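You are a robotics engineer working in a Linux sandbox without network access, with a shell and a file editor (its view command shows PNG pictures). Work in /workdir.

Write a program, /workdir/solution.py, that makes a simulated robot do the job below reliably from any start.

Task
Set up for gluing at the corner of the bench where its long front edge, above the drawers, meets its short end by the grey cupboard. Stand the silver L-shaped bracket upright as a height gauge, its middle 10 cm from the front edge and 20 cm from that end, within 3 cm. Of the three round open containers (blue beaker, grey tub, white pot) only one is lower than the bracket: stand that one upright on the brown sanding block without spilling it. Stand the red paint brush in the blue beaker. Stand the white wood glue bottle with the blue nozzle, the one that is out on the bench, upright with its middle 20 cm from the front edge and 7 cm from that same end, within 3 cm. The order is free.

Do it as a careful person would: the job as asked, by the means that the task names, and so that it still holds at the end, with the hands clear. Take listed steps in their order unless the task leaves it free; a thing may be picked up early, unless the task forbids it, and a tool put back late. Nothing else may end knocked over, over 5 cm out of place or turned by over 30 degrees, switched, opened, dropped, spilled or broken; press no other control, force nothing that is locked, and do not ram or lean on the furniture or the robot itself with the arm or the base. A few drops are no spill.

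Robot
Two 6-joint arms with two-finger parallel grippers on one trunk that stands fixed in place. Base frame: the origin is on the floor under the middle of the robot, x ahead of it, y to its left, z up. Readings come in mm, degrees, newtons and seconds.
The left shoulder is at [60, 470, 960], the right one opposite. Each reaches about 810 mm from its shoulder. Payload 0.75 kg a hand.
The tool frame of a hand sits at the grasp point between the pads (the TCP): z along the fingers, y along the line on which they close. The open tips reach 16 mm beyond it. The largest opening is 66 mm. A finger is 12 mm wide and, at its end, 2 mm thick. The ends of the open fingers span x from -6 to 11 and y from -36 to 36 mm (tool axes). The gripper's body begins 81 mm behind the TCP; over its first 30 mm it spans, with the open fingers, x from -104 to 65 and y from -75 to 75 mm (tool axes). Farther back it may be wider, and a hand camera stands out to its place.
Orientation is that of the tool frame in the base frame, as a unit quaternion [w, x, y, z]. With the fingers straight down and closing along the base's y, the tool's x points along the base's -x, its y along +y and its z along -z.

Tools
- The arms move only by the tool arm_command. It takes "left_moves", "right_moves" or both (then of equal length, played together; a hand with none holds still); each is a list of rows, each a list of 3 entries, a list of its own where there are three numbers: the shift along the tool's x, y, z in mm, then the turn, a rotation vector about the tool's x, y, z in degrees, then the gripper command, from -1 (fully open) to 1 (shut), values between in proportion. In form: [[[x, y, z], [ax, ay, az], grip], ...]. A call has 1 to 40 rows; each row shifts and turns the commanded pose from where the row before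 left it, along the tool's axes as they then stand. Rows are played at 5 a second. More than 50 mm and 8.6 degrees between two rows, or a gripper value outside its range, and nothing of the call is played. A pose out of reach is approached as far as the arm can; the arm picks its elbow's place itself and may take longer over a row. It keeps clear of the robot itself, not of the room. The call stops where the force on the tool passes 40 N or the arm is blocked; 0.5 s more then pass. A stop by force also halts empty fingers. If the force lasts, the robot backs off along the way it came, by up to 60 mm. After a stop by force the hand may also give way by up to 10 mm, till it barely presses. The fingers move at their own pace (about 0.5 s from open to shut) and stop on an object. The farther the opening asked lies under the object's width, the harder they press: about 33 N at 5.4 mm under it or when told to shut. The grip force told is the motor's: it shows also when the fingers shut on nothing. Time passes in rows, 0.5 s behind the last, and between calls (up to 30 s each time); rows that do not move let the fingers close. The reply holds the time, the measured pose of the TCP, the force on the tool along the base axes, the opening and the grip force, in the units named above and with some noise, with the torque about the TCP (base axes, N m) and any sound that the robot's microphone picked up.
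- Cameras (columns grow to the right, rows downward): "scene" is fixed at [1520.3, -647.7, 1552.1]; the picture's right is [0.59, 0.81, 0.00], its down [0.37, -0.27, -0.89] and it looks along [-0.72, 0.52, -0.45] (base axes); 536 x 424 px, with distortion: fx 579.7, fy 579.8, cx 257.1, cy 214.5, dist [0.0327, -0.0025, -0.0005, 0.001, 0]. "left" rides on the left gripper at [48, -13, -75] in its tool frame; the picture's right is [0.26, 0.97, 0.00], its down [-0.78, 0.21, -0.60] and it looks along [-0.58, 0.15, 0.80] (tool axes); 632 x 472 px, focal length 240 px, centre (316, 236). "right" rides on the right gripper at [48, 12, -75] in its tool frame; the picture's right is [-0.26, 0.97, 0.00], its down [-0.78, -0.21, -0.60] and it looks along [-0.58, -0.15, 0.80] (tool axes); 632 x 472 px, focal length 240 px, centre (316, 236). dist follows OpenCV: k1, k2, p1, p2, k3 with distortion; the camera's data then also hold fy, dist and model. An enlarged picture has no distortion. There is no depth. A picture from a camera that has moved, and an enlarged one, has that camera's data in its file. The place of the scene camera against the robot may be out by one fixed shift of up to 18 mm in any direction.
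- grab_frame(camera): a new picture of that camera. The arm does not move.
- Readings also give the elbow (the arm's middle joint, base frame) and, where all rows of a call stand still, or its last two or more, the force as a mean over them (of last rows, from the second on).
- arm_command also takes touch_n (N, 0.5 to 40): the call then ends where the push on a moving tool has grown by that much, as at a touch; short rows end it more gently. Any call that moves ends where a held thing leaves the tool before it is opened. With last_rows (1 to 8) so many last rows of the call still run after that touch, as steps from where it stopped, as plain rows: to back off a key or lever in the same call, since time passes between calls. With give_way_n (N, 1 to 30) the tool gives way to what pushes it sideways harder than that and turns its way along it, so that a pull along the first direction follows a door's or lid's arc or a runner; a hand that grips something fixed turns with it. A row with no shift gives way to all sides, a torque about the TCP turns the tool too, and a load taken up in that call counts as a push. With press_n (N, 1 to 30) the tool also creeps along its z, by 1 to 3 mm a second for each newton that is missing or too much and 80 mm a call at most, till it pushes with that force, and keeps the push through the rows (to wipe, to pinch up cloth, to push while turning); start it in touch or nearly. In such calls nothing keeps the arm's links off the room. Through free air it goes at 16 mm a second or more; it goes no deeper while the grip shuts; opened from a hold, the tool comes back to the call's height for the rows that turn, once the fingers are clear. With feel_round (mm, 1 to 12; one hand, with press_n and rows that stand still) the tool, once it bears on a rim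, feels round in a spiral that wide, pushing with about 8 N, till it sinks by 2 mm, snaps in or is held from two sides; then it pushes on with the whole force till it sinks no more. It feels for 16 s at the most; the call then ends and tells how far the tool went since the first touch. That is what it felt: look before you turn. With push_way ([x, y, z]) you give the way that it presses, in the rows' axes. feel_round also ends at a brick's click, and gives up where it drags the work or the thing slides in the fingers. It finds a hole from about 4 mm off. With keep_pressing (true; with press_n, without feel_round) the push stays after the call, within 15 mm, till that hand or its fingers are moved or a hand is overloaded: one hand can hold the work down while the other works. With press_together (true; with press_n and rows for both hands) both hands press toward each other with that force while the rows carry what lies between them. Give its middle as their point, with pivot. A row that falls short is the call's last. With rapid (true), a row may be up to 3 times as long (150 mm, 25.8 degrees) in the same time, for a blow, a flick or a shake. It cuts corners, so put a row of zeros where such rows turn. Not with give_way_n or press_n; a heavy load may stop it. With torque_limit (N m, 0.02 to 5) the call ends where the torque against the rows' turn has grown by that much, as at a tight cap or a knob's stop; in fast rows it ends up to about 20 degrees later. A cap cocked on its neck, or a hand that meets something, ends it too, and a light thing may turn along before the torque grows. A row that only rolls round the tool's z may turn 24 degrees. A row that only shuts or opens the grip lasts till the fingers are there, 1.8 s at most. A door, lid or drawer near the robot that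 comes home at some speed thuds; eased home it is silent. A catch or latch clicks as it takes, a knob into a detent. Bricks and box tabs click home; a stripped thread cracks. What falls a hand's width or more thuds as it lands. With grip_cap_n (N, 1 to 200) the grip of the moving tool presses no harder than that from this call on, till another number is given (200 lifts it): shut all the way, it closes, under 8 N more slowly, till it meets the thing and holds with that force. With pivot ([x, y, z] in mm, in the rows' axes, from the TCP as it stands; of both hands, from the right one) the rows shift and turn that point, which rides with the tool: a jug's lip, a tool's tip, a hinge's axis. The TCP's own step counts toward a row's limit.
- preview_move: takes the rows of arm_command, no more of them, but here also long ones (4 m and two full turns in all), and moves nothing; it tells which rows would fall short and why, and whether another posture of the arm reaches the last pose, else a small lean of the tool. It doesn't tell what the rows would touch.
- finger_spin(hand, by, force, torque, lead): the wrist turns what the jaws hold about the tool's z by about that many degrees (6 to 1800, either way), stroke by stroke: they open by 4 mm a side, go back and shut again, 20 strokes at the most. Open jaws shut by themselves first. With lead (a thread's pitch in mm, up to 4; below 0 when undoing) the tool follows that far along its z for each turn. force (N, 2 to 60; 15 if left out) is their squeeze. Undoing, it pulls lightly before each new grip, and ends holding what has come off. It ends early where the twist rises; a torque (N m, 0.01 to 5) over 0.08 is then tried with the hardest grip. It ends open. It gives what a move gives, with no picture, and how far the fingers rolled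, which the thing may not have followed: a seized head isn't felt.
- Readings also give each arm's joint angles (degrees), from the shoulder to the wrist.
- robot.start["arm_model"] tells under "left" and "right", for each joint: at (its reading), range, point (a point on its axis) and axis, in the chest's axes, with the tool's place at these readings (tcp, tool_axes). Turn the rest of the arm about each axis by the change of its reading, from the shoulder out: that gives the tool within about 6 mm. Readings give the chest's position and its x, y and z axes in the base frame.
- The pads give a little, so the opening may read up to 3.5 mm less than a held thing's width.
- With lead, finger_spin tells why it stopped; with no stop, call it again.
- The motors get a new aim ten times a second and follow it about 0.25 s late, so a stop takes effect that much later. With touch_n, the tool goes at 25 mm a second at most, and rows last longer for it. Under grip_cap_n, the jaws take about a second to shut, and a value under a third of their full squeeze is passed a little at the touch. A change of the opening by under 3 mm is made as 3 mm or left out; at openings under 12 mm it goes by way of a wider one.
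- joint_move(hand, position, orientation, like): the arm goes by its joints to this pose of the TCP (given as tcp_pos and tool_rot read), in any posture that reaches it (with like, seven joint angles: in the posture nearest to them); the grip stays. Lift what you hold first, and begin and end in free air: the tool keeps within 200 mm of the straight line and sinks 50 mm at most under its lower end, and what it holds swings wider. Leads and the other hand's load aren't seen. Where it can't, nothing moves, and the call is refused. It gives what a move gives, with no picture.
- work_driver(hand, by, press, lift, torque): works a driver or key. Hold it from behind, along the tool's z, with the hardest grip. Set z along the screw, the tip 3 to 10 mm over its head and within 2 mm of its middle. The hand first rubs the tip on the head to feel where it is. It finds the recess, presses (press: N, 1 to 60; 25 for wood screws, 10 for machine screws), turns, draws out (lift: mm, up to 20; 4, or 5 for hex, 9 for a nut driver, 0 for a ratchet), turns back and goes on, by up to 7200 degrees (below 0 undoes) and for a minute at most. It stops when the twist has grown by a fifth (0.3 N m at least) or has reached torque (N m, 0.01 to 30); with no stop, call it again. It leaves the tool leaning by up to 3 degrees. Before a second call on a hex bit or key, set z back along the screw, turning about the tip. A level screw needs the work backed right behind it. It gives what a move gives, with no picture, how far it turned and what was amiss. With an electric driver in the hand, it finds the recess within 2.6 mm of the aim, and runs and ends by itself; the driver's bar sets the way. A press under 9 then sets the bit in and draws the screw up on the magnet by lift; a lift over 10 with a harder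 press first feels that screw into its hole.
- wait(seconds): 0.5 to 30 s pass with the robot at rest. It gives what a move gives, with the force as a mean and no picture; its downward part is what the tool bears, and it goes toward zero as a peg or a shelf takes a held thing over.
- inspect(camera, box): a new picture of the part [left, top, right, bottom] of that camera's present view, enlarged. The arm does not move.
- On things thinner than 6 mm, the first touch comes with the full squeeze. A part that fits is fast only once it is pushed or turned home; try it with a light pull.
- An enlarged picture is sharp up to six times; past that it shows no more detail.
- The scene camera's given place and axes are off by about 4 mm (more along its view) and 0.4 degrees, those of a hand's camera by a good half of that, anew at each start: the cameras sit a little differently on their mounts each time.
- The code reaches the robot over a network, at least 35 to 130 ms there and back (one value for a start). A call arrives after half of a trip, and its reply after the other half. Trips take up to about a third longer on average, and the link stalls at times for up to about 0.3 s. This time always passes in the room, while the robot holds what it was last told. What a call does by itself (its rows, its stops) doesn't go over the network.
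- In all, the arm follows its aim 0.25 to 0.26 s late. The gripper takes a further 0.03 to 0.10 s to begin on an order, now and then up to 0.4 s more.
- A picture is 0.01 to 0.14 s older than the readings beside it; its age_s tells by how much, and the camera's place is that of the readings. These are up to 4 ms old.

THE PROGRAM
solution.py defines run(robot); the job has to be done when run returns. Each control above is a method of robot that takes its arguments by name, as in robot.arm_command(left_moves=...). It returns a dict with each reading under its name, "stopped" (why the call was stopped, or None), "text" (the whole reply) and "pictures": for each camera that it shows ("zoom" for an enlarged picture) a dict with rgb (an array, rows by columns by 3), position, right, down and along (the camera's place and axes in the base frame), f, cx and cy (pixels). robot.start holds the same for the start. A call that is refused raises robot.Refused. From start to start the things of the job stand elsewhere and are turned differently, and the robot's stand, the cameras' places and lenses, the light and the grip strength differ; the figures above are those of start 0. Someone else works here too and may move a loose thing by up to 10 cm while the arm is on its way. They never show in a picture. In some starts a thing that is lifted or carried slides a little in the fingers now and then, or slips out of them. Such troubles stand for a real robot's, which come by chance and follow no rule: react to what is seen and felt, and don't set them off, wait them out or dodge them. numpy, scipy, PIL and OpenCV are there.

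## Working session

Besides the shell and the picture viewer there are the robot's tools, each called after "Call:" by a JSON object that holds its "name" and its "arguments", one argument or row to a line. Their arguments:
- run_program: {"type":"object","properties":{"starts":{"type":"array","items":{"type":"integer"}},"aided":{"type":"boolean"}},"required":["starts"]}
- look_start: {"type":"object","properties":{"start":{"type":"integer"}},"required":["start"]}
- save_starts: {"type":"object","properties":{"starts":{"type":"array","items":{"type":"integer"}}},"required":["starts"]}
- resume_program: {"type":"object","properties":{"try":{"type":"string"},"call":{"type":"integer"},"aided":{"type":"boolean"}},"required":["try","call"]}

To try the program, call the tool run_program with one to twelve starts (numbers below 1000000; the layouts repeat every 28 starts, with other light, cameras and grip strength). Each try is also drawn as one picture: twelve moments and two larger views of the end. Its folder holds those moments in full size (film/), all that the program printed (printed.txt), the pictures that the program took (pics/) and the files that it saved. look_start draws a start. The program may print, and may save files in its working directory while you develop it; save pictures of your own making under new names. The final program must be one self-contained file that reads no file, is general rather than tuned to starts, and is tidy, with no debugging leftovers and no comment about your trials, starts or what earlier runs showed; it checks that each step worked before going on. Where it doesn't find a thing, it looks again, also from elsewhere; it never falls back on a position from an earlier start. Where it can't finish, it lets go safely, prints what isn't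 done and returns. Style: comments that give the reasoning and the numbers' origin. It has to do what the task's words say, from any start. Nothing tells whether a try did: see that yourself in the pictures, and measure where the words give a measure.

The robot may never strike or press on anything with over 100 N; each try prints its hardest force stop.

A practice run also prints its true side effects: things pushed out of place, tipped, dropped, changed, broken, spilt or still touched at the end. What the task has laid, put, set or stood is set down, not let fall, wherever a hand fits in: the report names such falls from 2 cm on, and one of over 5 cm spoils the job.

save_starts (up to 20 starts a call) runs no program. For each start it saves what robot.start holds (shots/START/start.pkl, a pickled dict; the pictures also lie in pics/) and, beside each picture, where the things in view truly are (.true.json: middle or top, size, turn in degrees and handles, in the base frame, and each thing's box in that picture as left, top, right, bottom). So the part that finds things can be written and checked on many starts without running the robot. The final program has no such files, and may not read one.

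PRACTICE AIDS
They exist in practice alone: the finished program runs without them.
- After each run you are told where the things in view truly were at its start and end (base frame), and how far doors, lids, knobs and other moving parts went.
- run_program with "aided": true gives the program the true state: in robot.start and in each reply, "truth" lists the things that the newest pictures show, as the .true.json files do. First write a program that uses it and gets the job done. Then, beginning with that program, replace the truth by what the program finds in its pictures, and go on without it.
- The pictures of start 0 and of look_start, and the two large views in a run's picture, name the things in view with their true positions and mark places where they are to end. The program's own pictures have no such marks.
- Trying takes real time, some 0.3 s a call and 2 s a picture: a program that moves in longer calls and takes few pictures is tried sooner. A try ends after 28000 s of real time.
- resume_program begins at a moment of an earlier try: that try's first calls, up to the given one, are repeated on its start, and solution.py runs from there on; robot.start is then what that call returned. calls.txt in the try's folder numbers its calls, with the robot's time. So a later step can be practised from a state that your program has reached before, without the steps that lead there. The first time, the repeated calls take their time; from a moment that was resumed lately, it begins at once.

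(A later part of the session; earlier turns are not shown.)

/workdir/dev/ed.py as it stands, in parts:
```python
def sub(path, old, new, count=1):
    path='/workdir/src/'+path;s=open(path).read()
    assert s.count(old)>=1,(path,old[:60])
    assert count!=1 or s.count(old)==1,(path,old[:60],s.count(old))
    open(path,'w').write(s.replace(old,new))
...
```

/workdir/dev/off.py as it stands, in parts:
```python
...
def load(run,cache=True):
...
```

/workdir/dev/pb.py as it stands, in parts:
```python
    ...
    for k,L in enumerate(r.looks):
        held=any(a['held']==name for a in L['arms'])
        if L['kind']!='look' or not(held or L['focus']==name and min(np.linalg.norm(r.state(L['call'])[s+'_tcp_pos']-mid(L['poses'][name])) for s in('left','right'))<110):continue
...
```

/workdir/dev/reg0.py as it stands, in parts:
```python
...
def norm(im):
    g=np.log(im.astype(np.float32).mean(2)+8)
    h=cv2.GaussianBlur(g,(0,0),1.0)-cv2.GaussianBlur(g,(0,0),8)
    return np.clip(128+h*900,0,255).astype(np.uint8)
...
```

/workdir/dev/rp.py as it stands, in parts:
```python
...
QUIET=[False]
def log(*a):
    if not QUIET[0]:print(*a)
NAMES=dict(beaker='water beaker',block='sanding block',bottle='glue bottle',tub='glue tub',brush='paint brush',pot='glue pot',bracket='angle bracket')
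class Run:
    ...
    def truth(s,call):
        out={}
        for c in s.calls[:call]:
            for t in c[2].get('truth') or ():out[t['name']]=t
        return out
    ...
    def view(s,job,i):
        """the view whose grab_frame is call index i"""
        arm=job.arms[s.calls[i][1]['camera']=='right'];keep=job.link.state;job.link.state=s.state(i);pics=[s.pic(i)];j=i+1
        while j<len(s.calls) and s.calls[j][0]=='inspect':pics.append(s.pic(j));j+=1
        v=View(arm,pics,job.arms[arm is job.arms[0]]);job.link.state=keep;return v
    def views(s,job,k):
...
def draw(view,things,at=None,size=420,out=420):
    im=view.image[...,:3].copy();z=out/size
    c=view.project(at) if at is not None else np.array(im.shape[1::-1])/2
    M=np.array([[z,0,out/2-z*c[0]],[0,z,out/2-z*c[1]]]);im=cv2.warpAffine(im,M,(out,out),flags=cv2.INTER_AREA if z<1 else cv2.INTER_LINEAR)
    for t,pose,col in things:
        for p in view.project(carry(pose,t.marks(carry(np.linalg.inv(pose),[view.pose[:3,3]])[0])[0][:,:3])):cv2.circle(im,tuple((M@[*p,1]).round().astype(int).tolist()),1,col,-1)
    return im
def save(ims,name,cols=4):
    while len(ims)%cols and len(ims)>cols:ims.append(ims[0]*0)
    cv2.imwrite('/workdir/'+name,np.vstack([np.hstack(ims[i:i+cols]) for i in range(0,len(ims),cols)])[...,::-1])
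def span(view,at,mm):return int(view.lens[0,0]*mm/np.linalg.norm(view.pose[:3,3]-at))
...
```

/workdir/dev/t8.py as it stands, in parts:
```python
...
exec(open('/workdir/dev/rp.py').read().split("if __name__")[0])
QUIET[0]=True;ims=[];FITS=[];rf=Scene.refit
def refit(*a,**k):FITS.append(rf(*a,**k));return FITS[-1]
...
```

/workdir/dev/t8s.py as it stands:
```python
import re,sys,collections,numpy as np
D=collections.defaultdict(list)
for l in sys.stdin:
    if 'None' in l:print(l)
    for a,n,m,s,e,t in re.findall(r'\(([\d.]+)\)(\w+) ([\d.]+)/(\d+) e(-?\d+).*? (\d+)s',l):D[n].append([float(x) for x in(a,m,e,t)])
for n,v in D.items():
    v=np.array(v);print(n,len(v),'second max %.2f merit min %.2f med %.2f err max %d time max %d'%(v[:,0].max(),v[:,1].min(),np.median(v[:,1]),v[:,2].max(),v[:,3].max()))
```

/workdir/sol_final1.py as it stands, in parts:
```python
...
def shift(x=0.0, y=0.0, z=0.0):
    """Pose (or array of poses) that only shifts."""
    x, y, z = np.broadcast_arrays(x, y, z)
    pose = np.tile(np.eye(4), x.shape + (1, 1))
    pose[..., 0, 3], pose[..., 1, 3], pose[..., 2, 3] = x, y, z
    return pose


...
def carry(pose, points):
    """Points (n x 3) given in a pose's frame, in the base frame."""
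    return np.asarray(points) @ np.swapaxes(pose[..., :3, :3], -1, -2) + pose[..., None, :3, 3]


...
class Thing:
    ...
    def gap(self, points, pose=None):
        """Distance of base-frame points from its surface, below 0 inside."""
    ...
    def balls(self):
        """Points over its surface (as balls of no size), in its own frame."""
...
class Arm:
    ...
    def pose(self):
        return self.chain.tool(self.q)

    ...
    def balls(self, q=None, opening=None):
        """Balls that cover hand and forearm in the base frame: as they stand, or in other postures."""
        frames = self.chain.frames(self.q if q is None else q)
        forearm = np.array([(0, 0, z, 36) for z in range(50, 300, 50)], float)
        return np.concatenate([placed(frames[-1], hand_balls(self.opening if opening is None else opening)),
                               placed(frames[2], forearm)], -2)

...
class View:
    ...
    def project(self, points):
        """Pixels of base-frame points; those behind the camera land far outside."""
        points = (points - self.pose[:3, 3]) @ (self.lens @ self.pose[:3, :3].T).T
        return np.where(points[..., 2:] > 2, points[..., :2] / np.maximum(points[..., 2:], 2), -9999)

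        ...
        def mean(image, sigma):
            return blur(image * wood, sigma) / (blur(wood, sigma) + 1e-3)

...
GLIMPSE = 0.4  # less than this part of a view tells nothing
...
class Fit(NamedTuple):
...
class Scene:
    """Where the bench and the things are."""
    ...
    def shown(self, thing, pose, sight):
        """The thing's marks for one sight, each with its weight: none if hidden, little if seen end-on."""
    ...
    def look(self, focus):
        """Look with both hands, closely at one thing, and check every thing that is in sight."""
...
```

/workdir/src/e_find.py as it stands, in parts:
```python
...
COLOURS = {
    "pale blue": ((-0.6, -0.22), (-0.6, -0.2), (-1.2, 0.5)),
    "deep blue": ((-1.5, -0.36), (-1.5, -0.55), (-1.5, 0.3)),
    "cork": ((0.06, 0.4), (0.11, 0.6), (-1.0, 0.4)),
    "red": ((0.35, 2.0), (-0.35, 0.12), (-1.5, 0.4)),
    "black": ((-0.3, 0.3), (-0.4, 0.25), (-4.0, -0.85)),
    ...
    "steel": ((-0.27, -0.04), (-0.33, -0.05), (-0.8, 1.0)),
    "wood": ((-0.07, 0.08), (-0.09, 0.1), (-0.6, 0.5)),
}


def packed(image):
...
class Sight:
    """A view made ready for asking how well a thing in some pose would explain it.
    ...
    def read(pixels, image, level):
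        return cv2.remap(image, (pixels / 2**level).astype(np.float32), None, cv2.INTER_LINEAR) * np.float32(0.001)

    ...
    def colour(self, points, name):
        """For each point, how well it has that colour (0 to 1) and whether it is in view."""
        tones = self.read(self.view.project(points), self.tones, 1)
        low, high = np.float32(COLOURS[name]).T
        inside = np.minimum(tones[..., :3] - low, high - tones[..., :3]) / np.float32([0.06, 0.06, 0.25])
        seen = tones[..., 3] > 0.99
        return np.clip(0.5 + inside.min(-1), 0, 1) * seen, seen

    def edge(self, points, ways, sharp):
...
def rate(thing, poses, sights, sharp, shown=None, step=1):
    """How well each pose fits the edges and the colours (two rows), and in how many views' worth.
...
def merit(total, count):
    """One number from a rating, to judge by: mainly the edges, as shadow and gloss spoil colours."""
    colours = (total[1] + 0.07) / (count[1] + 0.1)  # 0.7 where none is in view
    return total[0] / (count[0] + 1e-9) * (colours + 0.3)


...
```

Call:
{"name": "save_starts", "arguments": {
  "starts": [2060,2061,2062,2063,2064,2065,2066,2067,2068,2069,2070,2071,2072,2073,2074,2075,2076,2077,2078,2079]
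}}

```text
shots/2060: start.pkl, pics/000_scene.true.json, pics/000_right.true.json, pics/000_left.true.json
shots/2061: start.pkl, pics/000_scene.true.json, pics/000_right.true.json, pics/000_left.true.json
shots/2062: start.pkl, pics/000_scene.true.json, pics/000_right.true.json, pics/000_left.true.json
shots/2063: start.pkl, pics/000_scene.true.json, pics/000_right.true.json, pics/000_left.true.json
shots/2064: start.pkl, pics/000_scene.true.json, pics/000_right.true.json, pics/000_left.true.json
shots/2065: start.pkl, pics/000_scene.true.json, pics/000_right.true.json, pics/000_left.true.json
shots/2066: start.pkl, pics/000_scene.true.json, pics/000_right.true.json, pics/000_left.true.json
shots/2067: start.pkl, pics/000_scene.true.json, pics/000_right.true.json, pics/000_left.true.json
shots/2068: start.pkl, pics/000_scene.true.json, pics/000_right.true.json, pics/000_left.true.json
shots/2069: start.pkl, pics/000_scene.true.json, pics/000_right.true.json, pics/000_left.true.json
shots/2070: start.pkl, pics/000_scene.true.json, pics/000_right.true.json, pics/000_left.true.json
shots/2071: start.pkl, pics/000_scene.true.json, pics/000_right.true.json, pics/000_left.true.json
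shots/2072: start.pkl, pics/000_scene.true.json, pics/000_right.true.json, pics/000_left.true.json
shots/2073: start.pkl, pics/000_scene.true.json, pics/000_right.true.json, pics/000_left.true.json
shots/2074: start.pkl, pics/000_scene.true.json, pics/000_right.true.json, pics/000_left.true.json
shots/2075: start.pkl, pics/000_scene.true.json, pics/000_right.true.json, pics/000_left.true.json
shots/2076: start.pkl, pics/000_scene.true.json, pics/000_right.true.json, pics/000_left.true.json
shots/2077: start.pkl, pics/000_scene.true.json, pics/000_right.true.json, pics/000_left.true.json
shots/2078: start.pkl, pics/000_scene.true.json, pics/000_right.true.json, pics/000_left.true.json
shots/2079: start.pkl, pics/000_scene.true.json, pics/000_right.true.json, pics/000_left.true.json
```

Call:
{"name": "save_starts", "arguments": {
  "starts": [2080,2081,2082,2083,2084,2085,2086,2087,2088,2089,2090,2091,2092,2093,2094,2095,2096,2097,2098,2099]
}}

```text
shots/2080: start.pkl, pics/000_scene.true.json, pics/000_right.true.json, pics/000_left.true.json
shots/2081: start.pkl, pics/000_scene.true.json, pics/000_right.true.json, pics/000_left.true.json
shots/2082: start.pkl, pics/000_scene.true.json, pics/000_right.true.json, pics/000_left.true.json
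shots/2083: start.pkl, pics/000_scene.true.json, pics/000_right.true.json, pics/000_left.true.json
shots/2084: start.pkl, pics/000_scene.true.json, pics/000_right.true.json, pics/000_left.true.json
shots/2085: start.pkl, pics/000_scene.true.json, pics/000_right.true.json, pics/000_left.true.json
shots/2086: start.pkl, pics/000_scene.true.json, pics/000_right.true.json, pics/000_left.true.json
shots/2087: start.pkl, pics/000_scene.true.json, pics/000_right.true.json, pics/000_left.true.json
shots/2088: start.pkl, pics/000_scene.true.json, pics/000_right.true.json, pics/000_left.true.json
shots/2089: start.pkl, pics/000_scene.true.json, pics/000_right.true.json, pics/000_left.true.json
shots/2090: start.pkl, pics/000_scene.true.json, pics/000_right.true.json, pics/000_left.true.json
shots/2091: start.pkl, pics/000_scene.true.json, pics/000_right.true.json, pics/000_left.true.json
shots/2092: start.pkl, pics/000_scene.true.json, pics/000_right.true.json, pics/000_left.true.json
shots/2093: start.pkl, pics/000_scene.true.json, pics/000_right.true.json, pics/000_left.true.json
shots/2094: start.pkl, pics/000_scene.true.json, pics/000_right.true.json, pics/000_left.true.json
shots/2095: start.pkl, pics/000_scene.true.json, pics/000_right.true.json, pics/000_left.true.json
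shots/2096: start.pkl, pics/000_scene.true.json, pics/000_right.true.json, pics/000_left.true.json
shots/2097: start.pkl, pics/000_scene.true.json, pics/000_right.true.json, pics/000_left.true.json
shots/2098: start.pkl, pics/000_scene.true.json, pics/000_right.true.json, pics/000_left.true.json
shots/2099: start.pkl, pics/000_scene.true.json, pics/000_right.true.json, pics/000_left.true.json
```

```bash
cd /workdir; cat > dev/cams.py <<'EOF'
import cv2,numpy as np,glob,os
R=[]
ref={}
for d in sorted(glob.glob('shots/*'),key=lambda d:int(d.split('/')[1])):
    s=int(d.split('/')[1])
    for c in('left','right'):
        im=cv2.imread(f'{d}/pics/000_{c}.png').astype(np.float32)[...,::-1]
        g=im.mean(2);b=cv2.GaussianBlur(im,(0,0),4)
        m=g>50
        R.append((s,c[0],s%28,np.log(np.percentile(g,75)),np.log(b[m][:,0].mean()/b[m][:,1].mean()),np.log(b[m][:,1].mean()/b[m][:,2].mean()),
          np.log(np.percentile(abs(cv2.Laplacian(cv2.GaussianBlur(g,(0,0),.7),-1)),99)/np.percentile(abs(cv2.Laplacian(cv2.GaussianBlur(g,(0,0),3),-1)),99)),
          np.log(np.median(abs(g-cv2.GaussianBlur(g,(0,0),1))[g<50])+.01)))
A=np.array([r[3:] for r in R])
for k in range(28):
    for c in'lr':
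        i=[j for j,r in enumerate(R) if r[2]==k and r[1]==c];A[i]-=np.median(A[i],0)
for k,n in enumerate(['bright','rg','gb','sharp','noise']):
    o=np.argsort(A[:,k]);print(n,*['%d%s:%.2f'%(*R[j][:2],A[j,k]) for j in [*o[:5],*o[-6:]]])
EOF
python dev/cams.py
```

```text
bright 2001l:-0.28 5l:-0.24 2071l:-0.24 2052r:-0.20 2093l:-0.20 2000l:0.26 2097l:0.28 2010l:0.30 18l:0.30 2091l:0.31 11l:0.37
rg 2090l:-0.11 14l:-0.09 2079l:-0.08 29l:-0.07 2003l:-0.07 2096r:0.06 2052l:0.06 2013l:0.06 2006l:0.08 2088l:0.09 2098l:0.10
gb 2091r:-0.09 2016l:-0.06 29l:-0.06 2081r:-0.06 25r:-0.05 2002l:0.07 2085l:0.07 9r:0.07 2030r:0.07 2006l:0.08 2052l:0.09
sharp 2097l:-0.71 2002r:-0.64 2075l:-0.58 2065l:-0.53 9r:-0.52 2066l:0.47 2089r:0.47 2045l:0.49 2003r:0.56 2017l:0.58 2077r:0.61
noise 2021r:-1.08 13r:-0.86 2018l:-0.85 3r:-0.80 2047r:-0.80 39r:0.81 4r:0.83 27l:0.84 2092r:0.84 16l:0.91 2013r:0.99
```

```bash
cd /workdir
cat > dev/all.py <<'EOF'
# replay all close looks: python dev/all.py OUT RUN... ; env P patch, G = cameras to overexpose (l, r, lr)
exec(open('/workdir/dev/rp.py').read().split("if __name__")[0])
QUIET[0]=True
if os.environ.get('P'):exec(open(os.environ['P']).read())
G=os.environ.get('G','');GAIN={}
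pic0=Run.pic
def pic(s,i):
    d=pic0(s,i);g=GAIN.get(s.calls[i][1]['camera'],1)
    if g!=1:d['rgb']=np.clip(d['rgb']*np.float32(g),0,255).astype(np.uint8)
    return d
Run.pic=pic
H=dict(pot=20,bottle=87,bracket=30,brush=6.5,block=15,beaker=40,tub=42)
def mid(t,p):return carry(p,[(0,0,H[t.name])])[0]
FITS=[];rf=Scene.refit
def refit(s,t,*a,**k):
    f=rf(s,t,*a,**k);FITS.append((t,f));return f
Scene.refit=refit
res=[]
for run in sys.argv[2:]:
    r=Run(run);L=r.looks[1];t0=r.truth(L['call']);ns=('pot','beaker','block','bottle','bracket','brush')
    A=np.array([L['poses'][n][:2,3] for n in ns]);B=np.array([t0[NAMES[n]]['centre'][:2] for n in ns])
    M=cv2.estimateAffinePartial2D(B.astype(np.float32),A.astype(np.float32),method=cv2.LMEDS)[0]
    GAIN={s:(235/(np.exp(a['wood'][0])-8) if s[0] in G else 1) for s,a in zip(('left','right'),L['arms'])}
    for k,L in enumerate(r.looks):
        if L['kind']!='look':continue
        job=r.job(k);tr=r.truth(L['call']+4);FITS.clear();msg=''
        for a in job.arms:a.wood=np.log((np.exp(a.wood)-8)*GAIN[a.side]+8)
        before={n:mid(t,t.pose) for n,t in job.things.items() if t.pose is not None}
        try:job.scene.look(job.things[L['focus']])
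        except Trouble as e:msg=str(e)
        out={}
        for t,f in FITS:
            if t.name not in out and NAMES[t.name] in tr:
                c=np.array(tr[NAMES[t.name]]['centre'],float);c[:2]=M@[*c[:2],1];n=np.linalg.norm
                out[t.name]=dict(before=n(before[t.name]-c),after=n(mid(t,t.pose)-c),merit=f.merit,seen=f.seen,held=any(a.held is t for a in job.arms),focus=t.name==L['focus'])
        res.append((run,k,msg,out))
pickle.dump(res,open(sys.argv[1],'wb'))
EOF
cat > dev/alls.py <<'EOF'
import pickle,sys,numpy as np
np.set_printoptions(suppress=True,precision=1,linewidth=200)
for tag in sys.argv[1:]:
    res=sum((pickle.load(open('/tmp/all_%s_%s.pkl'%(tag,s),'rb')) for s in'ab'),[]);print('==',tag,len(res))
    for n in('pot','bracket','bottle','brush','beaker','block','tub'):
        R=[o[n] for *_,o in res if n in o and o[n]['before']<10]
        free=[r['merit'] for r in R if not r['held'] and r['seen']>=.4]
        foc=[r['after'] for r in R if r['focus'] and not r['held']] or [0];held=[r for r in R if r['held'] and r['seen']>=.3] or [dict(after=0,merit=0)]
        print('%-8s merit'%n,100*np.percentile(free,[0,1,10,50]),'focus err',np.percentile(foc,[50,90,100]),'held err',np.percentile([r['after'] for r in held],[50,90,100]),'merit %.2f'%min(r['merit'] for r in held))
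    false=[]
    for run,k,msg,o in sorted(res,key=lambda r:r[:2]):
        for n in o:
            if 'the '+n in msg and o[n]['before']<(5 if o[n]['held'] else 8):false.append('%s:%d %s %s'%(run.replace('_start','/'),k,n,msg.split(n)[1][:12]))
    print('false alarms',len(false),false[:14])
EOF
cat > dev/all.sh <<'EOF'
# sh dev/all.sh TAG  (env P, G, N = take every Nth run)
cd /workdir; export OMP_NUM_THREADS=1 OPENBLAS_NUM_THREADS=1
R=$(cd runs; for d in 024* 022* 021* 020* 025* 026*; do [ -f $d/calls.pkl ] && echo $d; done | awk -v n=${N:-1} '(NR-1)%n==0')
python dev/all.py /tmp/all_$1_a.pkl $(echo "$R" | awk 'NR%2') & python dev/all.py /tmp/all_$1_b.pkl $(echo "$R" | awk 'NR%2==0'); wait
python dev/alls.py $1
EOF
time sh dev/all.sh base
```

```text
== base 998
pot      merit [13.8 25.9 70.4 92.1] focus err [1.4 2.5 5.9] held err [1.9 2.9 5.4] merit 0.22
bracket  merit [27.9 51.8 62.  74.2] focus err [1.1 2.  3.6] held err [1.6 2.4 4.2] merit 0.47
bottle   merit [23.2 51.  63.9 75.8] focus err [1.3 2.7 4.6] held err [2.1 2.8 3.5] merit 0.59
brush    merit [ 41.2  58.8  79.4 103.1] focus err [ 2.6  5.7 10.3] held err [ 3.8  7.6 10.1] merit 0.23
beaker   merit [50.1 60.8 75.6 89.2] focus err [1.7 3.7 4.8] held err [0. 0. 0.] merit 0.00
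block    merit [25.4 35.5 48.6 63.7] focus err [2.9 3.8 5.5] held err [0. 0. 0.] merit 0.00
tub      merit [59.9 69.7 79.2 94.7] focus err [0. 0. 0.] held err [0. 0. 0.] merit 0.00
false alarms 1 ['024/1001:7 pot  is no longe']
real	5m9.899s
user	9m29.752s
sys	0m26.556s
```

```bash
cd /workdir; G=l N=3 sh dev/all.sh baseL; G=r N=3 sh dev/all.sh baseR;  G=lr N=3 sh dev/all.sh baseLR
```

```text
== baseL 358
pot      merit [12.2 17.3 31.  62. ] focus err [1.5 3.  3.6] held err [1.9 2.8 2.9] merit 0.76
bracket  merit [46.2 50.2 61.4 74.2] focus err [1.2 2.  2.9] held err [1.8 3.4 4.1] merit 0.56
bottle   merit [40.2 45.4 61.2 74.5] focus err [1.4 2.6 3.8] held err [1.7 2.7 2.8] merit 0.58
brush    merit [ 49.5  61.3  79.5 102.1] focus err [2.3 5.4 7.7] held err [4.1 7.6 8.8] merit 0.36
beaker   merit [59.5 63.1 74.5 87.6] focus err [2.2 4.4 4.8] held err [0. 0. 0.] merit 0.00
block    merit [34.3 39.3 48.5 64. ] focus err [3.1 3.8 4.2] held err [0. 0. 0.] merit 0.00
tub      merit [63.  69.5 77.  93.9] focus err [0. 0. 0.] held err [0. 0. 0.] merit 0.00
false alarms 3 ['021/53:28 brush  has moved', '022/58:35 pot  is no longe', '024/1001:7 pot  is no longe']
== baseR 358
pot      merit [10.9 12.7 19.1 53.9] focus err [ 1.9  7.2 11.1] held err [2.5 3.9 9.7] merit 0.19
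bracket  merit [51.2 53.6 64.1 75.6] focus err [1.2 2.1 3. ] held err [1.7 3.4 4.2] merit 0.56
bottle   merit [35.9 44.4 60.9 72.5] focus err [1.3 2.6 5.3] held err [1.6 2.5 2.8] merit 0.53
brush    merit [ 49.4  63.8  81.2 101.9] focus err [2.4 5.1 8. ] held err [4.  7.6 8.8] merit 0.38
beaker   merit [58.9 62.3 74.7 88.2] focus err [2.2 4.4 4.7] held err [0. 0. 0.] merit 0.00
block    merit [35.1 37.8 48.3 62.7] focus err [3.6 4.5 5.3] held err [0. 0. 0.] merit 0.00
tub      merit [57.8 66.4 76.2 89.9] focus err [0. 0. 0.] held err [0. 0. 0.] merit 0.00
false alarms 17 ['020/49:25 pot  is no longe', '021/40:2 pot  is no longe', '021/40:10 pot  is no longe', '021/40:12 pot  has slid in', '021/40:26 pot  is no longe', '021/43:7 pot  is no longe', '021/48:35 pot  is no longe', '021/53:3 pot  is no longe', '021/53:4 pot  is no longe', '021/53:11 pot  is no longe', '021/53:30 pot  is no longe', '021/53:33 pot  is no longe', '022/61:11 pot  is no longe', '022/61:29 pot  is no longe']
== baseLR 358
pot      merit [10.3 11.5 16.1 26.1] focus err [ 3.1  7.4 11.1] held err [2.1 3.8 9.8] merit 0.19
bracket  merit [46.3 51.2 63.1 75. ] focus err [1.2 2.  2.9] held err [1.7 3.4 4.1] merit 0.56
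bottle   merit [35.7 44.1 59.8 72.6] focus err [1.4 2.5 5.7] held err [1.6 2.6 2.8] merit 0.54
brush    merit [ 51.2  59.7  79.6 101.5] focus err [2.3 5.3 7.9] held err [4.1 7.6 8.8] merit 0.36
beaker   merit [59.5 63.  75.  88.6] focus err [2.2 4.4 4.7] held err [0. 0. 0.] merit 0.00
block    merit [35.  38.8 47.5 62.1] focus err [3.7 5.6 6. ] held err [0. 0. 0.] merit 0.00
tub      merit [58.8 65.5 73.9 88.5] focus err [0. 0. 0.] held err [0. 0. 0.] merit 0.00
false alarms 34 ['020/49:25 pot  is no longe', '021/40:2 pot  is no longe', '021/40:10 pot  is no longe', '021/40:12 pot  has slid in', '021/40:14 pot  is no longe', '021/40:26 pot  is no longe', '021/40:28 pot  is no longe', '021/43:2 pot  is no longe', '021/43:7 pot  is no longe', '021/43:11 pot  is no longe', '021/43:38 pot  is no longe', '021/48:2 pot  is no longe', '021/48:8 pot  is no longe', '021/48:29 pot  is no longe']
```

```bash
cd /workdir; cp -r src src_final1; python - <<'EOF'
exec(open('/workdir/dev/ed.py').read())
import inspect
sub('e_find','''        inside = np.minimum(tones[..., :3] - low, high - tones[..., :3]) / np.float32([0.06, 0.06, 0.25])
        seen = tones[..., 3] > 0.99
        return np.clip(0.5 + inside.min(-1), 0, 1) * seen, seen
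''','''        # In an overexposed camera the light glue burns out, and a burnt layer reads up to a fifth too low.
        burnt = tones @ UNMIX > np.log(245 + 8) - self.view.arm.wood
        inside = np.minimum(tones + np.float32(0.2) * burnt - low, high - tones) / np.float32([0.06, 0.06, 0.25])
        return np.clip(0.5 + inside.min(-1), 0, 1) * seen, seen
''')
sub('e_find','''        tones = self.read(self.view.project(points), self.tones, 1)
        low, high''','''        tones = self.read(self.view.project(points), self.tones, 1)
        tones, seen = tones[..., :3], tones[..., 3] > 0.99
        low, high''')
sub('e_find','''(-0.6, 0.5)),
}
''','''(-0.6, 0.5)),
}
UNMIX = np.float32([[2, -1, -1], [1, 1, -2], [3, 3, 3]]) / 3  # from those three back to log red, green and blue
''')
EOF
cat dev/ed.py; diff src/e_find.py src_final1/e_find.py
```

```text
def sub(path, old, new, count=1):
    path='/workdir/src/'+path;s=open(path).read()
    assert s.count(old)>=1,(path,old[:60])
    assert count!=1 or s.count(old)==1,(path,old[:60],s.count(old))
    open(path,'w').write(s.replace(old,new))
def between(path,a,b,new):
    path='/workdir/src/'+path;s=open(path).read();i=s.index(a);j=s.index(b,i) if b else len(s)
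    open(path,'w').write(s[:i]+new+s[j:])Traceback (most recent call last):
  File "<stdin>", line 3, in <module>
  File "<string>", line 2, in sub
FileNotFoundError: [Errno 2] No such file or directory: '/workdir/src/e_find'
```

```bash
cd /workdir; python - <<'EOF'
exec(open('/workdir/dev/ed.py').read())
sub('e_find.py','''        inside = np.minimum(tones[..., :3] - low, high - tones[..., :3]) / np.float32([0.06, 0.06, 0.25])
        seen = tones[..., 3] > 0.99
        return np.clip(0.5 + inside.min(-1), 0, 1) * seen, seen
''','''        # In an overexposed camera the light glue burns out, and a burnt layer reads up to a fifth too low.
        burnt = tones @ UNMIX > np.log(245 + 8) - self.view.arm.wood
        inside = np.minimum(tones + np.float32(0.2) * burnt - low, high - tones) / np.float32([0.06, 0.06, 0.25])
        return np.clip(0.5 + inside.min(-1), 0, 1) * seen, seen
''')
sub('e_find.py','''        tones = self.read(self.view.project(points), self.tones, 1)
        low, high''','''        tones = self.read(self.view.project(points), self.tones, 1)
        tones, seen = tones[..., :3], tones[..., 3] > 0.99
        low, high''')
sub('e_find.py','''(-0.6, 0.5)),
}
''','''(-0.6, 0.5)),
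}
UNMIX = np.float32([[2, -1, -1], [1, 1, -2], [3, 3, 3]]) / 3  # from those three back to log red, green and blue
''')
EOF
diff src/e_find.py src_final1/e_find.py; G=r N=3 sh dev/all.sh aR;  G=lr N=3 sh dev/all.sh aLR
```

```text
18d17
< UNMIX = np.float32([[2, -1, -1], [1, 1, -2], [3, 3, 3]]) / 3  # from those three back to log red, green and blue
79d77
<         tones, seen = tones[..., :3], tones[..., 3] > 0.99
81,83c79,80
<         # In an overexposed camera the light glue burns out, and a burnt layer reads up to a fifth too low.
<         burnt = tones @ UNMIX > np.log(245 + 8) - self.view.arm.wood
<         inside = np.minimum(tones + np.float32(0.2) * burnt - low, high - tones) / np.float32([0.06, 0.06, 0.25])
---
>         inside = np.minimum(tones[..., :3] - low, high - tones[..., :3]) / np.float32([0.06, 0.06, 0.25])
>         seen = tones[..., 3] > 0.99
== aR 358
pot      merit [15.9 48.8 71.2 91.6] focus err [1.5 3.5 4.5] held err [2.2 2.7 2.8] merit 0.82
bracket  merit [51.2 52.6 63.9 75.7] focus err [1.2 2.1 3. ] held err [1.7 3.4 4.2] merit 0.56
bottle   merit [40.5 46.5 63.2 75.1] focus err [1.3 2.6 4.7] held err [1.6 2.5 2.9] merit 0.60
brush    merit [ 50.1  64.6  81.3 102.7] focus err [2.4 5.1 7.8] held err [4.  7.6 8.6] merit 0.38
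beaker   merit [58.9 62.3 74.7 88.1] focus err [2.2 4.4 4.7] held err [0. 0. 0.] merit 0.00
block    merit [35.1 40.  48.9 63.6] focus err [3.7 4.5 5.3] held err [0. 0. 0.] merit 0.00
tub      merit [57.8 66.4 78.4 93.6] focus err [0. 0. 0.] held err [0. 0. 0.] merit 0.00
false alarms 1 ['024/1001:7 pot  is no longe']
== aLR 358
pot      merit [15.9 45.5 71.1 91.8] focus err [1.4 3.5 4.5] held err [2.2 2.7 2.7] merit 0.82
bracket  merit [50.2 51.9 63.2 75.2] focus err [1.2 2.4 3. ] held err [1.7 3.4 4.2] merit 0.56
bottle   merit [39.9 46.3 62.1 75. ] focus err [1.4 2.6 3.4] held err [1.6 2.6 2.8] merit 0.61
brush    merit [ 52.1  62.4  81.5 102.4] focus err [2.3 5.2 7.9] held err [4.1 7.6 8.4] merit 0.33
beaker   merit [59.5 63.  75.  88.6] focus err [2.2 4.4 4.7] held err [0. 0. 0.] merit 0.00
block    merit [33.5 39.1 47.8 63.2] focus err [3.4 4.5 5.4] held err [0. 0. 0.] merit 0.00
tub      merit [59.  65.5 76.6 92.9] focus err [0. 0. 0.] held err [0. 0. 0.] merit 0.00
false alarms 1 ['024/1001:7 pot  is no longe']
```

```bash
cd /workdir; export OMP_NUM_THREADS=1 OPENBLAS_NUM_THREADS=1; python - <<'EOF'
import sys;sys.argv=['x']
exec(open('/workdir/dev/rp.py').read().split("if __name__")[0])
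res=sum((pickle.load(open('/tmp/all_base_%s.pkl'%s,'rb')) for s in'ab'),[])
low=sorted((o[n]['merit'],run,k,n,o[n]['held']) for run,k,m,o in res for n in o if o[n]['before']<10 and o[n]['seen']>=(.3 if o[n]['held'] else .4) and not run.endswith('1004'))[:12]
QUIET[0]=True;ims=[]
for m,run,k,n,held in low:
    r=Run(run);job=r.job(k);t=job.things[n];views=r.views(job,k);sights=[Sight(v) for v in views];shown=[job.scene.shown(t,t.pose,s) for s in sights]
    tot,cnt=rate(t,t.pose[None],sights,True,shown)
    f=job.scene.refit(t,t.pose,sights) if not held else Fit(t.pose,m,0)
    print(run,k,n,held,'%.2f'%m,'at start: edges %.2f col %.2f merit %.2f'%(tot[0,0]/cnt[0,0],(tot[1,0]+.07)/(cnt[1,0]+.1),merit(tot,cnt)[0]),'moved',(f.pose-t.pose)[:3,3].round(1),'now %.2f'%f.merit)
    at=carry(t.pose,t.balls()[:,:3]).mean(0);v=views[int(np.argmax([s[0][1].sum() for s in shown]))]
    ims.append(draw(v,[(t,t.pose,(255,0,0)),(t,f.pose,(0,255,0))],at,min(1100,span(v,at,150)),300))
save(ims,'o.png',6)
EOF
```

```text
024_start1001 7 pot False 0.14 at start: edges 0.50 col 0.21 merit 0.25 moved [5.1 3.9 0. ] now 0.14
021_start44 11 pot False 0.21 at start: edges 0.31 col 0.11 merit 0.13 moved [0.8 2.  0. ] now 0.21
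022_start57 25 bottle False 0.23 at start: edges 0.26 col 0.41 merit 0.19 moved [-0.4  0.4  0. ] now 0.23
020_start45 20 brush True 0.23 at start: edges 0.06 col 0.59 merit 0.05 moved [0. 0. 0.] now 0.23
022_start59 7 block False 0.25 at start: edges 0.21 col 0.66 merit 0.20 moved [0.4 0.6 0. ] now 0.25
022_start60 3 pot False 0.25 at start: edges 0.42 col 0.21 merit 0.22 moved [ 0.5 -7.   0. ] now 0.25
021_start44 9 pot False 0.26 at start: edges 0.39 col 0.21 merit 0.20 moved [0.9 2.6 0. ] now 0.26
022_start63 2 pot False 0.28 at start: edges 0.64 col 0.17 merit 0.30 moved [-1.3  2.7  0. ] now 0.28
022_start59 25 bracket False 0.28 at start: edges 0.48 col 0.26 merit 0.27 moved [-0.1  7.1  0. ] now 0.28
020_start50 13 block False 0.29 at start: edges 0.22 col 0.62 merit 0.20 moved [0.3 2.6 0. ] now 0.29
020_start49 7 pot False 0.29 at start: edges 0.36 col 0.17 merit 0.17 moved [-1.2  3.2  0. ] now 0.29
021_start44 29 brush True 0.31 at start: edges 0.17 col 0.71 merit 0.17 moved [0. 0. 0.] now 0.31
```

View /workdir/o.png

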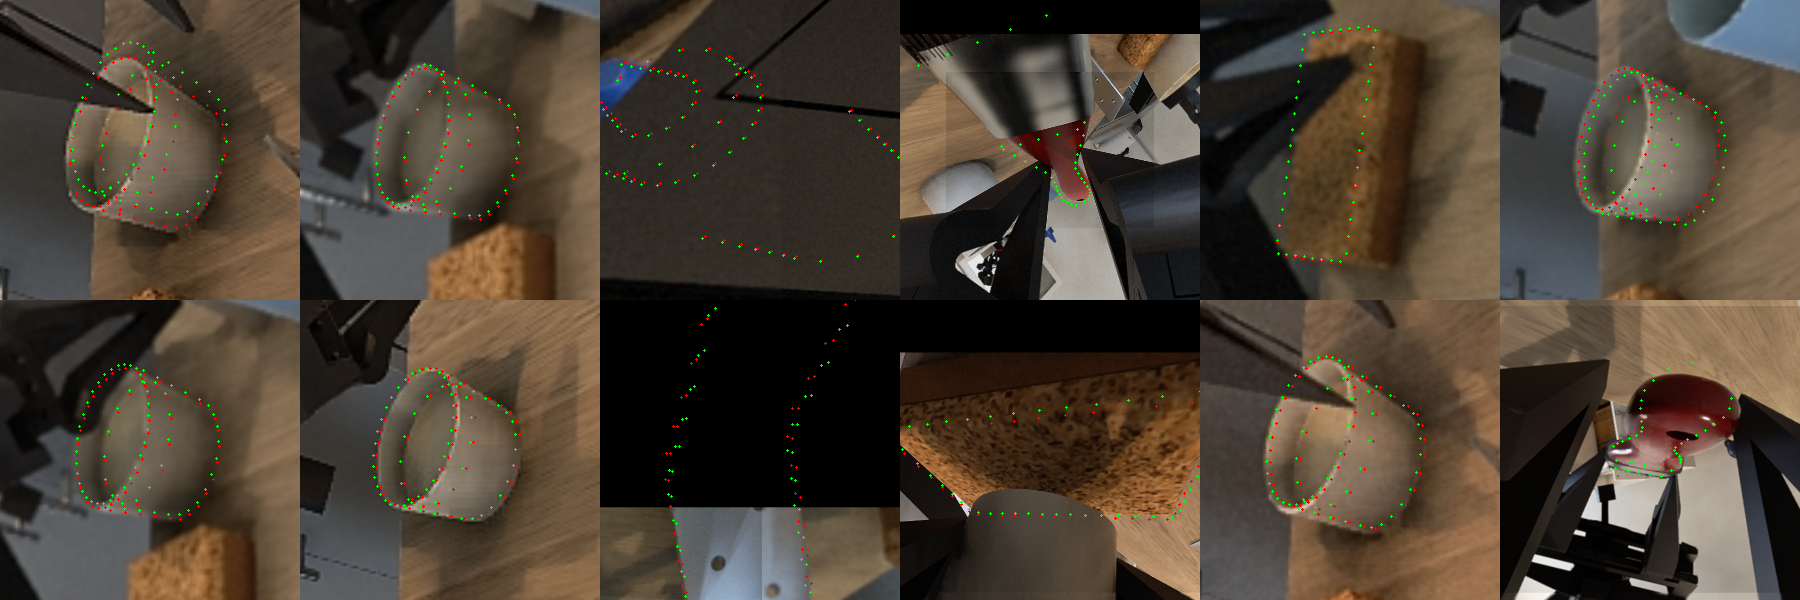

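```bash
cd /workdir; cat > dev/p/shade.py <<'EOF'
COLOURS["cream"]=((-0.15,-0.035),(-0.09,0.1),(-0.6,0.9))
EOF
P=dev/p/shade.py sh dev/all.sh shade
```

```text
== shade 998
pot      merit [47.1 58.5 78.  92.5] focus err [1.4 2.5 5.9] held err [2.  2.8 5.4] merit 0.55
bracket  merit [27.9 51.8 62.  74.2] focus err [1.1 2.1 3.6] held err [1.6 2.4 4.2] merit 0.47
bottle   merit [23.2 51.  63.9 75.8] focus err [1.3 2.7 4.6] held err [2.1 2.7 3.5] merit 0.59
brush    merit [ 41.2  58.8  79.4 103.1] focus err [ 2.6  5.7 10.3] held err [ 3.8  7.6 10.1] merit 0.23
beaker   merit [50.1 60.8 75.6 89.2] focus err [1.7 3.7 4.8] held err [0. 0. 0.] merit 0.00
block    merit [25.4 37.2 48.8 63.8] focus err [2.9 3.7 5.5] held err [0. 0. 0.] merit 0.00
tub      merit [59.9 69.7 79.2 94.7] focus err [0. 0. 0.] held err [0. 0. 0.] merit 0.00
false alarms 0 []
```

```bash
cd /workdir; export OMP_NUM_THREADS=1 OPENBLAS_NUM_THREADS=1; sed -i 's/^QUIET\[0\]=True;ims=\[\];FITS=\[\];rf=Scene.refit/if os.environ.get("P"):exec(open(os.environ["P"]).read())\nQUIET[0]=True;ims=[];FITS=[];rf=Scene.refit/' dev/t8.py; R=$(cd runs; for d in 024* 022* 021* 020*; do [ -f $d/calls.pkl ] && echo $d; done); (P=dev/p/shade.py python dev/t8.py $R > /tmp/t8_shade.txt &  python dev/t8.py $R > /tmp/t8_a.txt; wait); python dev/t8s.py < /tmp/t8_a.txt; echo; python dev/t8s.py < /tmp/t8_shade.txt
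```

```text
bea 26 second max 0.00 merit min 0.62 med 0.82 err max 10 time max 2
blo 26 second max 0.00 merit min 0.45 med 0.62 err max 8 time max 1
bot 26 second max 0.00 merit min 0.58 med 0.72 err max 12 time max 4
tub 26 second max 0.00 merit min 0.75 med 0.86 err max 9 time max 1
bru 26 second max 0.00 merit min 0.75 med 0.92 err max 10 time max 2
pot 26 second max 0.00 merit min 0.79 med 0.91 err max 10 time max 1
bra 26 second max 0.26 merit min 0.51 med 0.71 err max 9 time max 29

bea 26 second max 0.00 merit min 0.62 med 0.82 err max 10 time max 2
blo 26 second max 0.00 merit min 0.45 med 0.62 err max 8 time max 1
bot 26 second max 0.00 merit min 0.58 med 0.72 err max 12 time max 4
tub 26 second max 0.00 merit min 0.75 med 0.86 err max 9 time max 1
bru 26 second max 0.00 merit min 0.75 med 0.92 err max 10 time max 2
pot 26 second max 0.00 merit min 0.80 med 0.91 err max 10 time max 1
bra 26 second max 0.26 merit min 0.51 med 0.71 err max 9 time max 29
```

```bash
cd /workdir; export OMP_NUM_THREADS=1 OPENBLAS_NUM_THREADS=1; cat > dev/disp.py <<'EOF'
# is a displaced thing noticed?  python dev/disp.py THING RUN...
exec(open('/workdir/dev/rp.py').read().split("if __name__")[0])
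QUIET[0]=True
if os.environ.get('P'):exec(open(os.environ['P']).read())
name=sys.argv[1];C=Counter();rng=np.random.default_rng(1);M=[];bad=[]
for run in sys.argv[2:]:
    r=Run(run)
    for k,L in enumerate(r.looks[:-1]):
        if L['kind']!='look' or L['focus']!=name or any(a['held'] for a in L['arms']) or np.abs(r.looks[k+1]['poses'][name]-L['poses'][name]).max()>5:continue
        for rep in range(2):
            job=r.job(k);t=job.things[name];true=t.pose.copy();a=rng.uniform(0,6.28);d=rng.uniform(15,100)
            t.pose=shift(d*np.cos(a),d*np.sin(a))@true
            for o in job.things.values():o.lost=o is not t
            if min(o.gap(t.pose[:3,3]+(0,0,15)) for o in job.things.values() if o is not t)<30:continue
            f=job.scene.refit(t,t.pose,[Sight(v) for v in r.views(job,k)])
            if np.linalg.norm((f.pose-true)[:3,3])>10 and f.seen>=GLIMPSE:M.append(f.merit)
            try:job.scene.look(t);kind='silent'
            except Moved:kind='moved'
            except Trouble:kind='survey'
            e=np.linalg.norm((t.pose-true)[:3,3]);kind+=' ok' if e<7 else ' OFF' if f.seen>=GLIMPSE else ' unseen';C[kind]+=1
            if kind in('silent OFF','moved OFF'):bad.append((run,k,round(d),round(e),round(float(f.merit),2),round(float(f.seen),1)))
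print(dict(C),'wrong-place merit',100*np.percentile(M,[50,90,99,100]),bad[:10])
EOF
R=$(cd runs; for d in 024* 022* 021* 020*; do [ -f $d/calls.pkl ] && echo $d; done); (P=dev/p/shade.py python dev/disp.py pot $R > /tmp/d_shade.txt &  python dev/disp.py pot $R > /tmp/d_a.txt; wait); cat /tmp/d_a.txt /tmp/d_shade.txt
```

```text
Traceback (most recent call last):
  File "/workdir/dev/disp.py", line 17, in <module>
    try:job.scene.look(t);kind='silent'
        ~~~~~~~~~~~~~~^^^
  File "/workdir/src/g_scene.py", line 132, in look
    sights = [Sight(self.eyes.shoot(arm, at=middle)) for arm in self.arms]
                    ~~~~~~~~~~~~~~~^^^^^^^^^^^^^^^^
  File "/workdir/src/d_eyes.py", line 172, in shoot
    pictures = [robot.grab_frame(camera=arm.side)["pictures"][arm.side]]
                ~~~~~~~~~~~~~~~~^^^^^^^^^^^^^^^^^
  File "<string>", line 26, in grab_frame
AssertionError: 119
Traceback (most recent call last):
  File "/workdir/dev/disp.py", line 17, in <module>
    try:job.scene.look(t);kind='silent'
        ~~~~~~~~~~~~~~^^^
  File "/workdir/src/g_scene.py", line 132, in look
    sights = [Sight(self.eyes.shoot(arm, at=middle)) for arm in self.arms]
                    ~~~~~~~~~~~~~~~^^^^^^^^^^^^^^^^
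  File "/workdir/src/d_eyes.py", line 172, in shoot
    pictures = [robot.grab_frame(camera=arm.side)["pictures"][arm.side]]
                ~~~~~~~~~~~~~~~~^^^^^^^^^^^^^^^^^
  File "<string>", line 26, in grab_frame
AssertionError: 119
```

```bash
cd /workdir; export OMP_NUM_THREADS=1 OPENBLAS_NUM_THREADS=1; sed -i 's/^            try:job.scene.look(t);kind=.silent./            V=r.views(job,k);job.scene.eyes.shoot=lambda arm,at=None:V[arm is job.right]\n&/' dev/disp.py
R=$(cd runs; for d in 024* 022* 021* 020*; do [ -f $d/calls.pkl ] && echo $d; done); (P=dev/p/shade.py python dev/disp.py pot $R > /tmp/d_shade.txt &  python dev/disp.py pot $R > /tmp/d_a.txt; wait); cat /tmp/d_a.txt /tmp/d_shade.txt
```

```text
{'moved ok': 190, 'silent unseen': 6, 'survey OFF': 2} wrong-place merit [ 2.06 12.27 30.15 31.53] []
{'moved ok': 187, 'silent unseen': 6, 'silent OFF': 4, 'moved OFF': 1} wrong-place merit [ 2.44 13.75 31.45 50.75] [('022_start55', 11, 33, 24, 0.18, 0.9), ('022_start55', 12, 29, 26, 0.23, 0.8), ('021_start44', 17, 61, 8, 0.11, 0.6), ('020_start45', 10, 58, 57, 0.19, 1.0), ('020_start50', 9, 22, 18, 0.21, 1.4)]
```

```bash
cd /workdir; export OMP_NUM_THREADS=1 OPENBLAS_NUM_THREADS=1
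python - <<'EOF'
s=open('dev/disp.py').read()
s=s.replace("any(a['held'] for a in L['arms'])","any(a['held']==name for a in L['arms'])").replace("for rep in range(2):","for rep in range(int(os.environ.get('REP',2))):")
s=s.replace("for o in job.things.values() if o is not t)<30","for o in job.things.values() if o is not t and all(a.held is not o for a in job.arms))<30").replace("print(dict(C)","print(name,dict(C)").replace("100*np.percentile(M,[50,90,99,100])","100*np.percentile(M or [0],[50,90,99,100]).round(2)").replace("bad[:10]","bad[:5]")
open('dev/disp.py','w').write(s)
EOF
cat > dev/disp.sh <<'EOF'
cd /workdir; export OMP_NUM_THREADS=1 OPENBLAS_NUM_THREADS=1
R=$(cd runs; for d in 024* 022* 021* 020*; do [ -f $d/calls.pkl ] && echo $d; done)
(for t in pot bottle block; do python dev/disp.py $t $R; done > /tmp/d1.txt & for t in brush beaker bracket; do REP=1 python dev/disp.py $t $R; done > /tmp/d2.txt; wait); cat /tmp/d1.txt /tmp/d2.txt
EOF
time sh dev/disp.sh
```

```text
pot {'moved ok': 190, 'silent unseen': 6, 'survey OFF': 2} wrong-place merit [ 2. 12. 30. 32.] []
bottle {'moved ok': 220, 'silent unseen': 23, 'silent OFF': 4} wrong-place merit [ 4. 18. 31. 36.] [('024_start1001', 32, 54, 51, 0.2, 0.5), ('024_start1004', 30, 60, 62, 0.18, 1.4), ('022_start56', 33, 51, 47, 0.17, 0.4), ('020_start49', 30, 90, 87, 0.19, 0.5)]
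block {'moved OFF': 15, 'silent OFF': 16, 'moved ok': 19, 'silent unseen': 1, 'survey OFF': 1} wrong-place merit [15. 37. 49. 49.] [('024_start1001', 14, 96, 33, 0.05, 0.5), ('024_start1001', 14, 96, 33, 0.02, 0.6), ('024_start1004', 14, 51, 51, 0.31, 0.7), ('022_start54', 13, 61, 58, 0.22, 1.0), ('022_start56', 15, 37, 39, 0.2, 0.8)]
brush {'moved ok': 92, 'survey OFF': 22, 'silent OFF': 11, 'moved OFF': 5, 'silent unseen': 3} wrong-place merit [ 5. 31. 54. 58.] [('024_start1004', 23, 39, 38, 0.55, 1.7), ('024_start1004', 33, 98, 246, 0.04, 1.5), ('022_start54', 22, 81, 136, 0.11, 1.1), ('022_start55', 17, 20, 16, 0.18, 1.0), ('022_start55', 19, 37, 31, 0.27, 0.6)]
beaker {'moved ok': 42, 'silent OFF': 2} wrong-place merit [ 5. 19. 37. 42.] [('021_start53', 27, 29, 22, 0.21, 0.8), ('020_start46', 26, 51, 53, 0.18, 0.6)]
bracket {'moved ok': 115, 'silent OFF': 11, 'survey OFF': 7, 'silent unseen': 1} wrong-place merit [ 7. 18. 32. 34.] [('024_start1001', 3, 51, 44, 0.16, 1.2), ('024_start1001', 4, 50, 47, 0.21, 1.4), ('022_start55', 2, 20, 16, 0.16, 1.5), ('022_start61', 1, 21, 20, 0.3, 1.3), ('022_start62', 1, 46, 39, 0.21, 1.3)]
real	5m22.614s
user	8m33.900s
sys	0m21.564s
```

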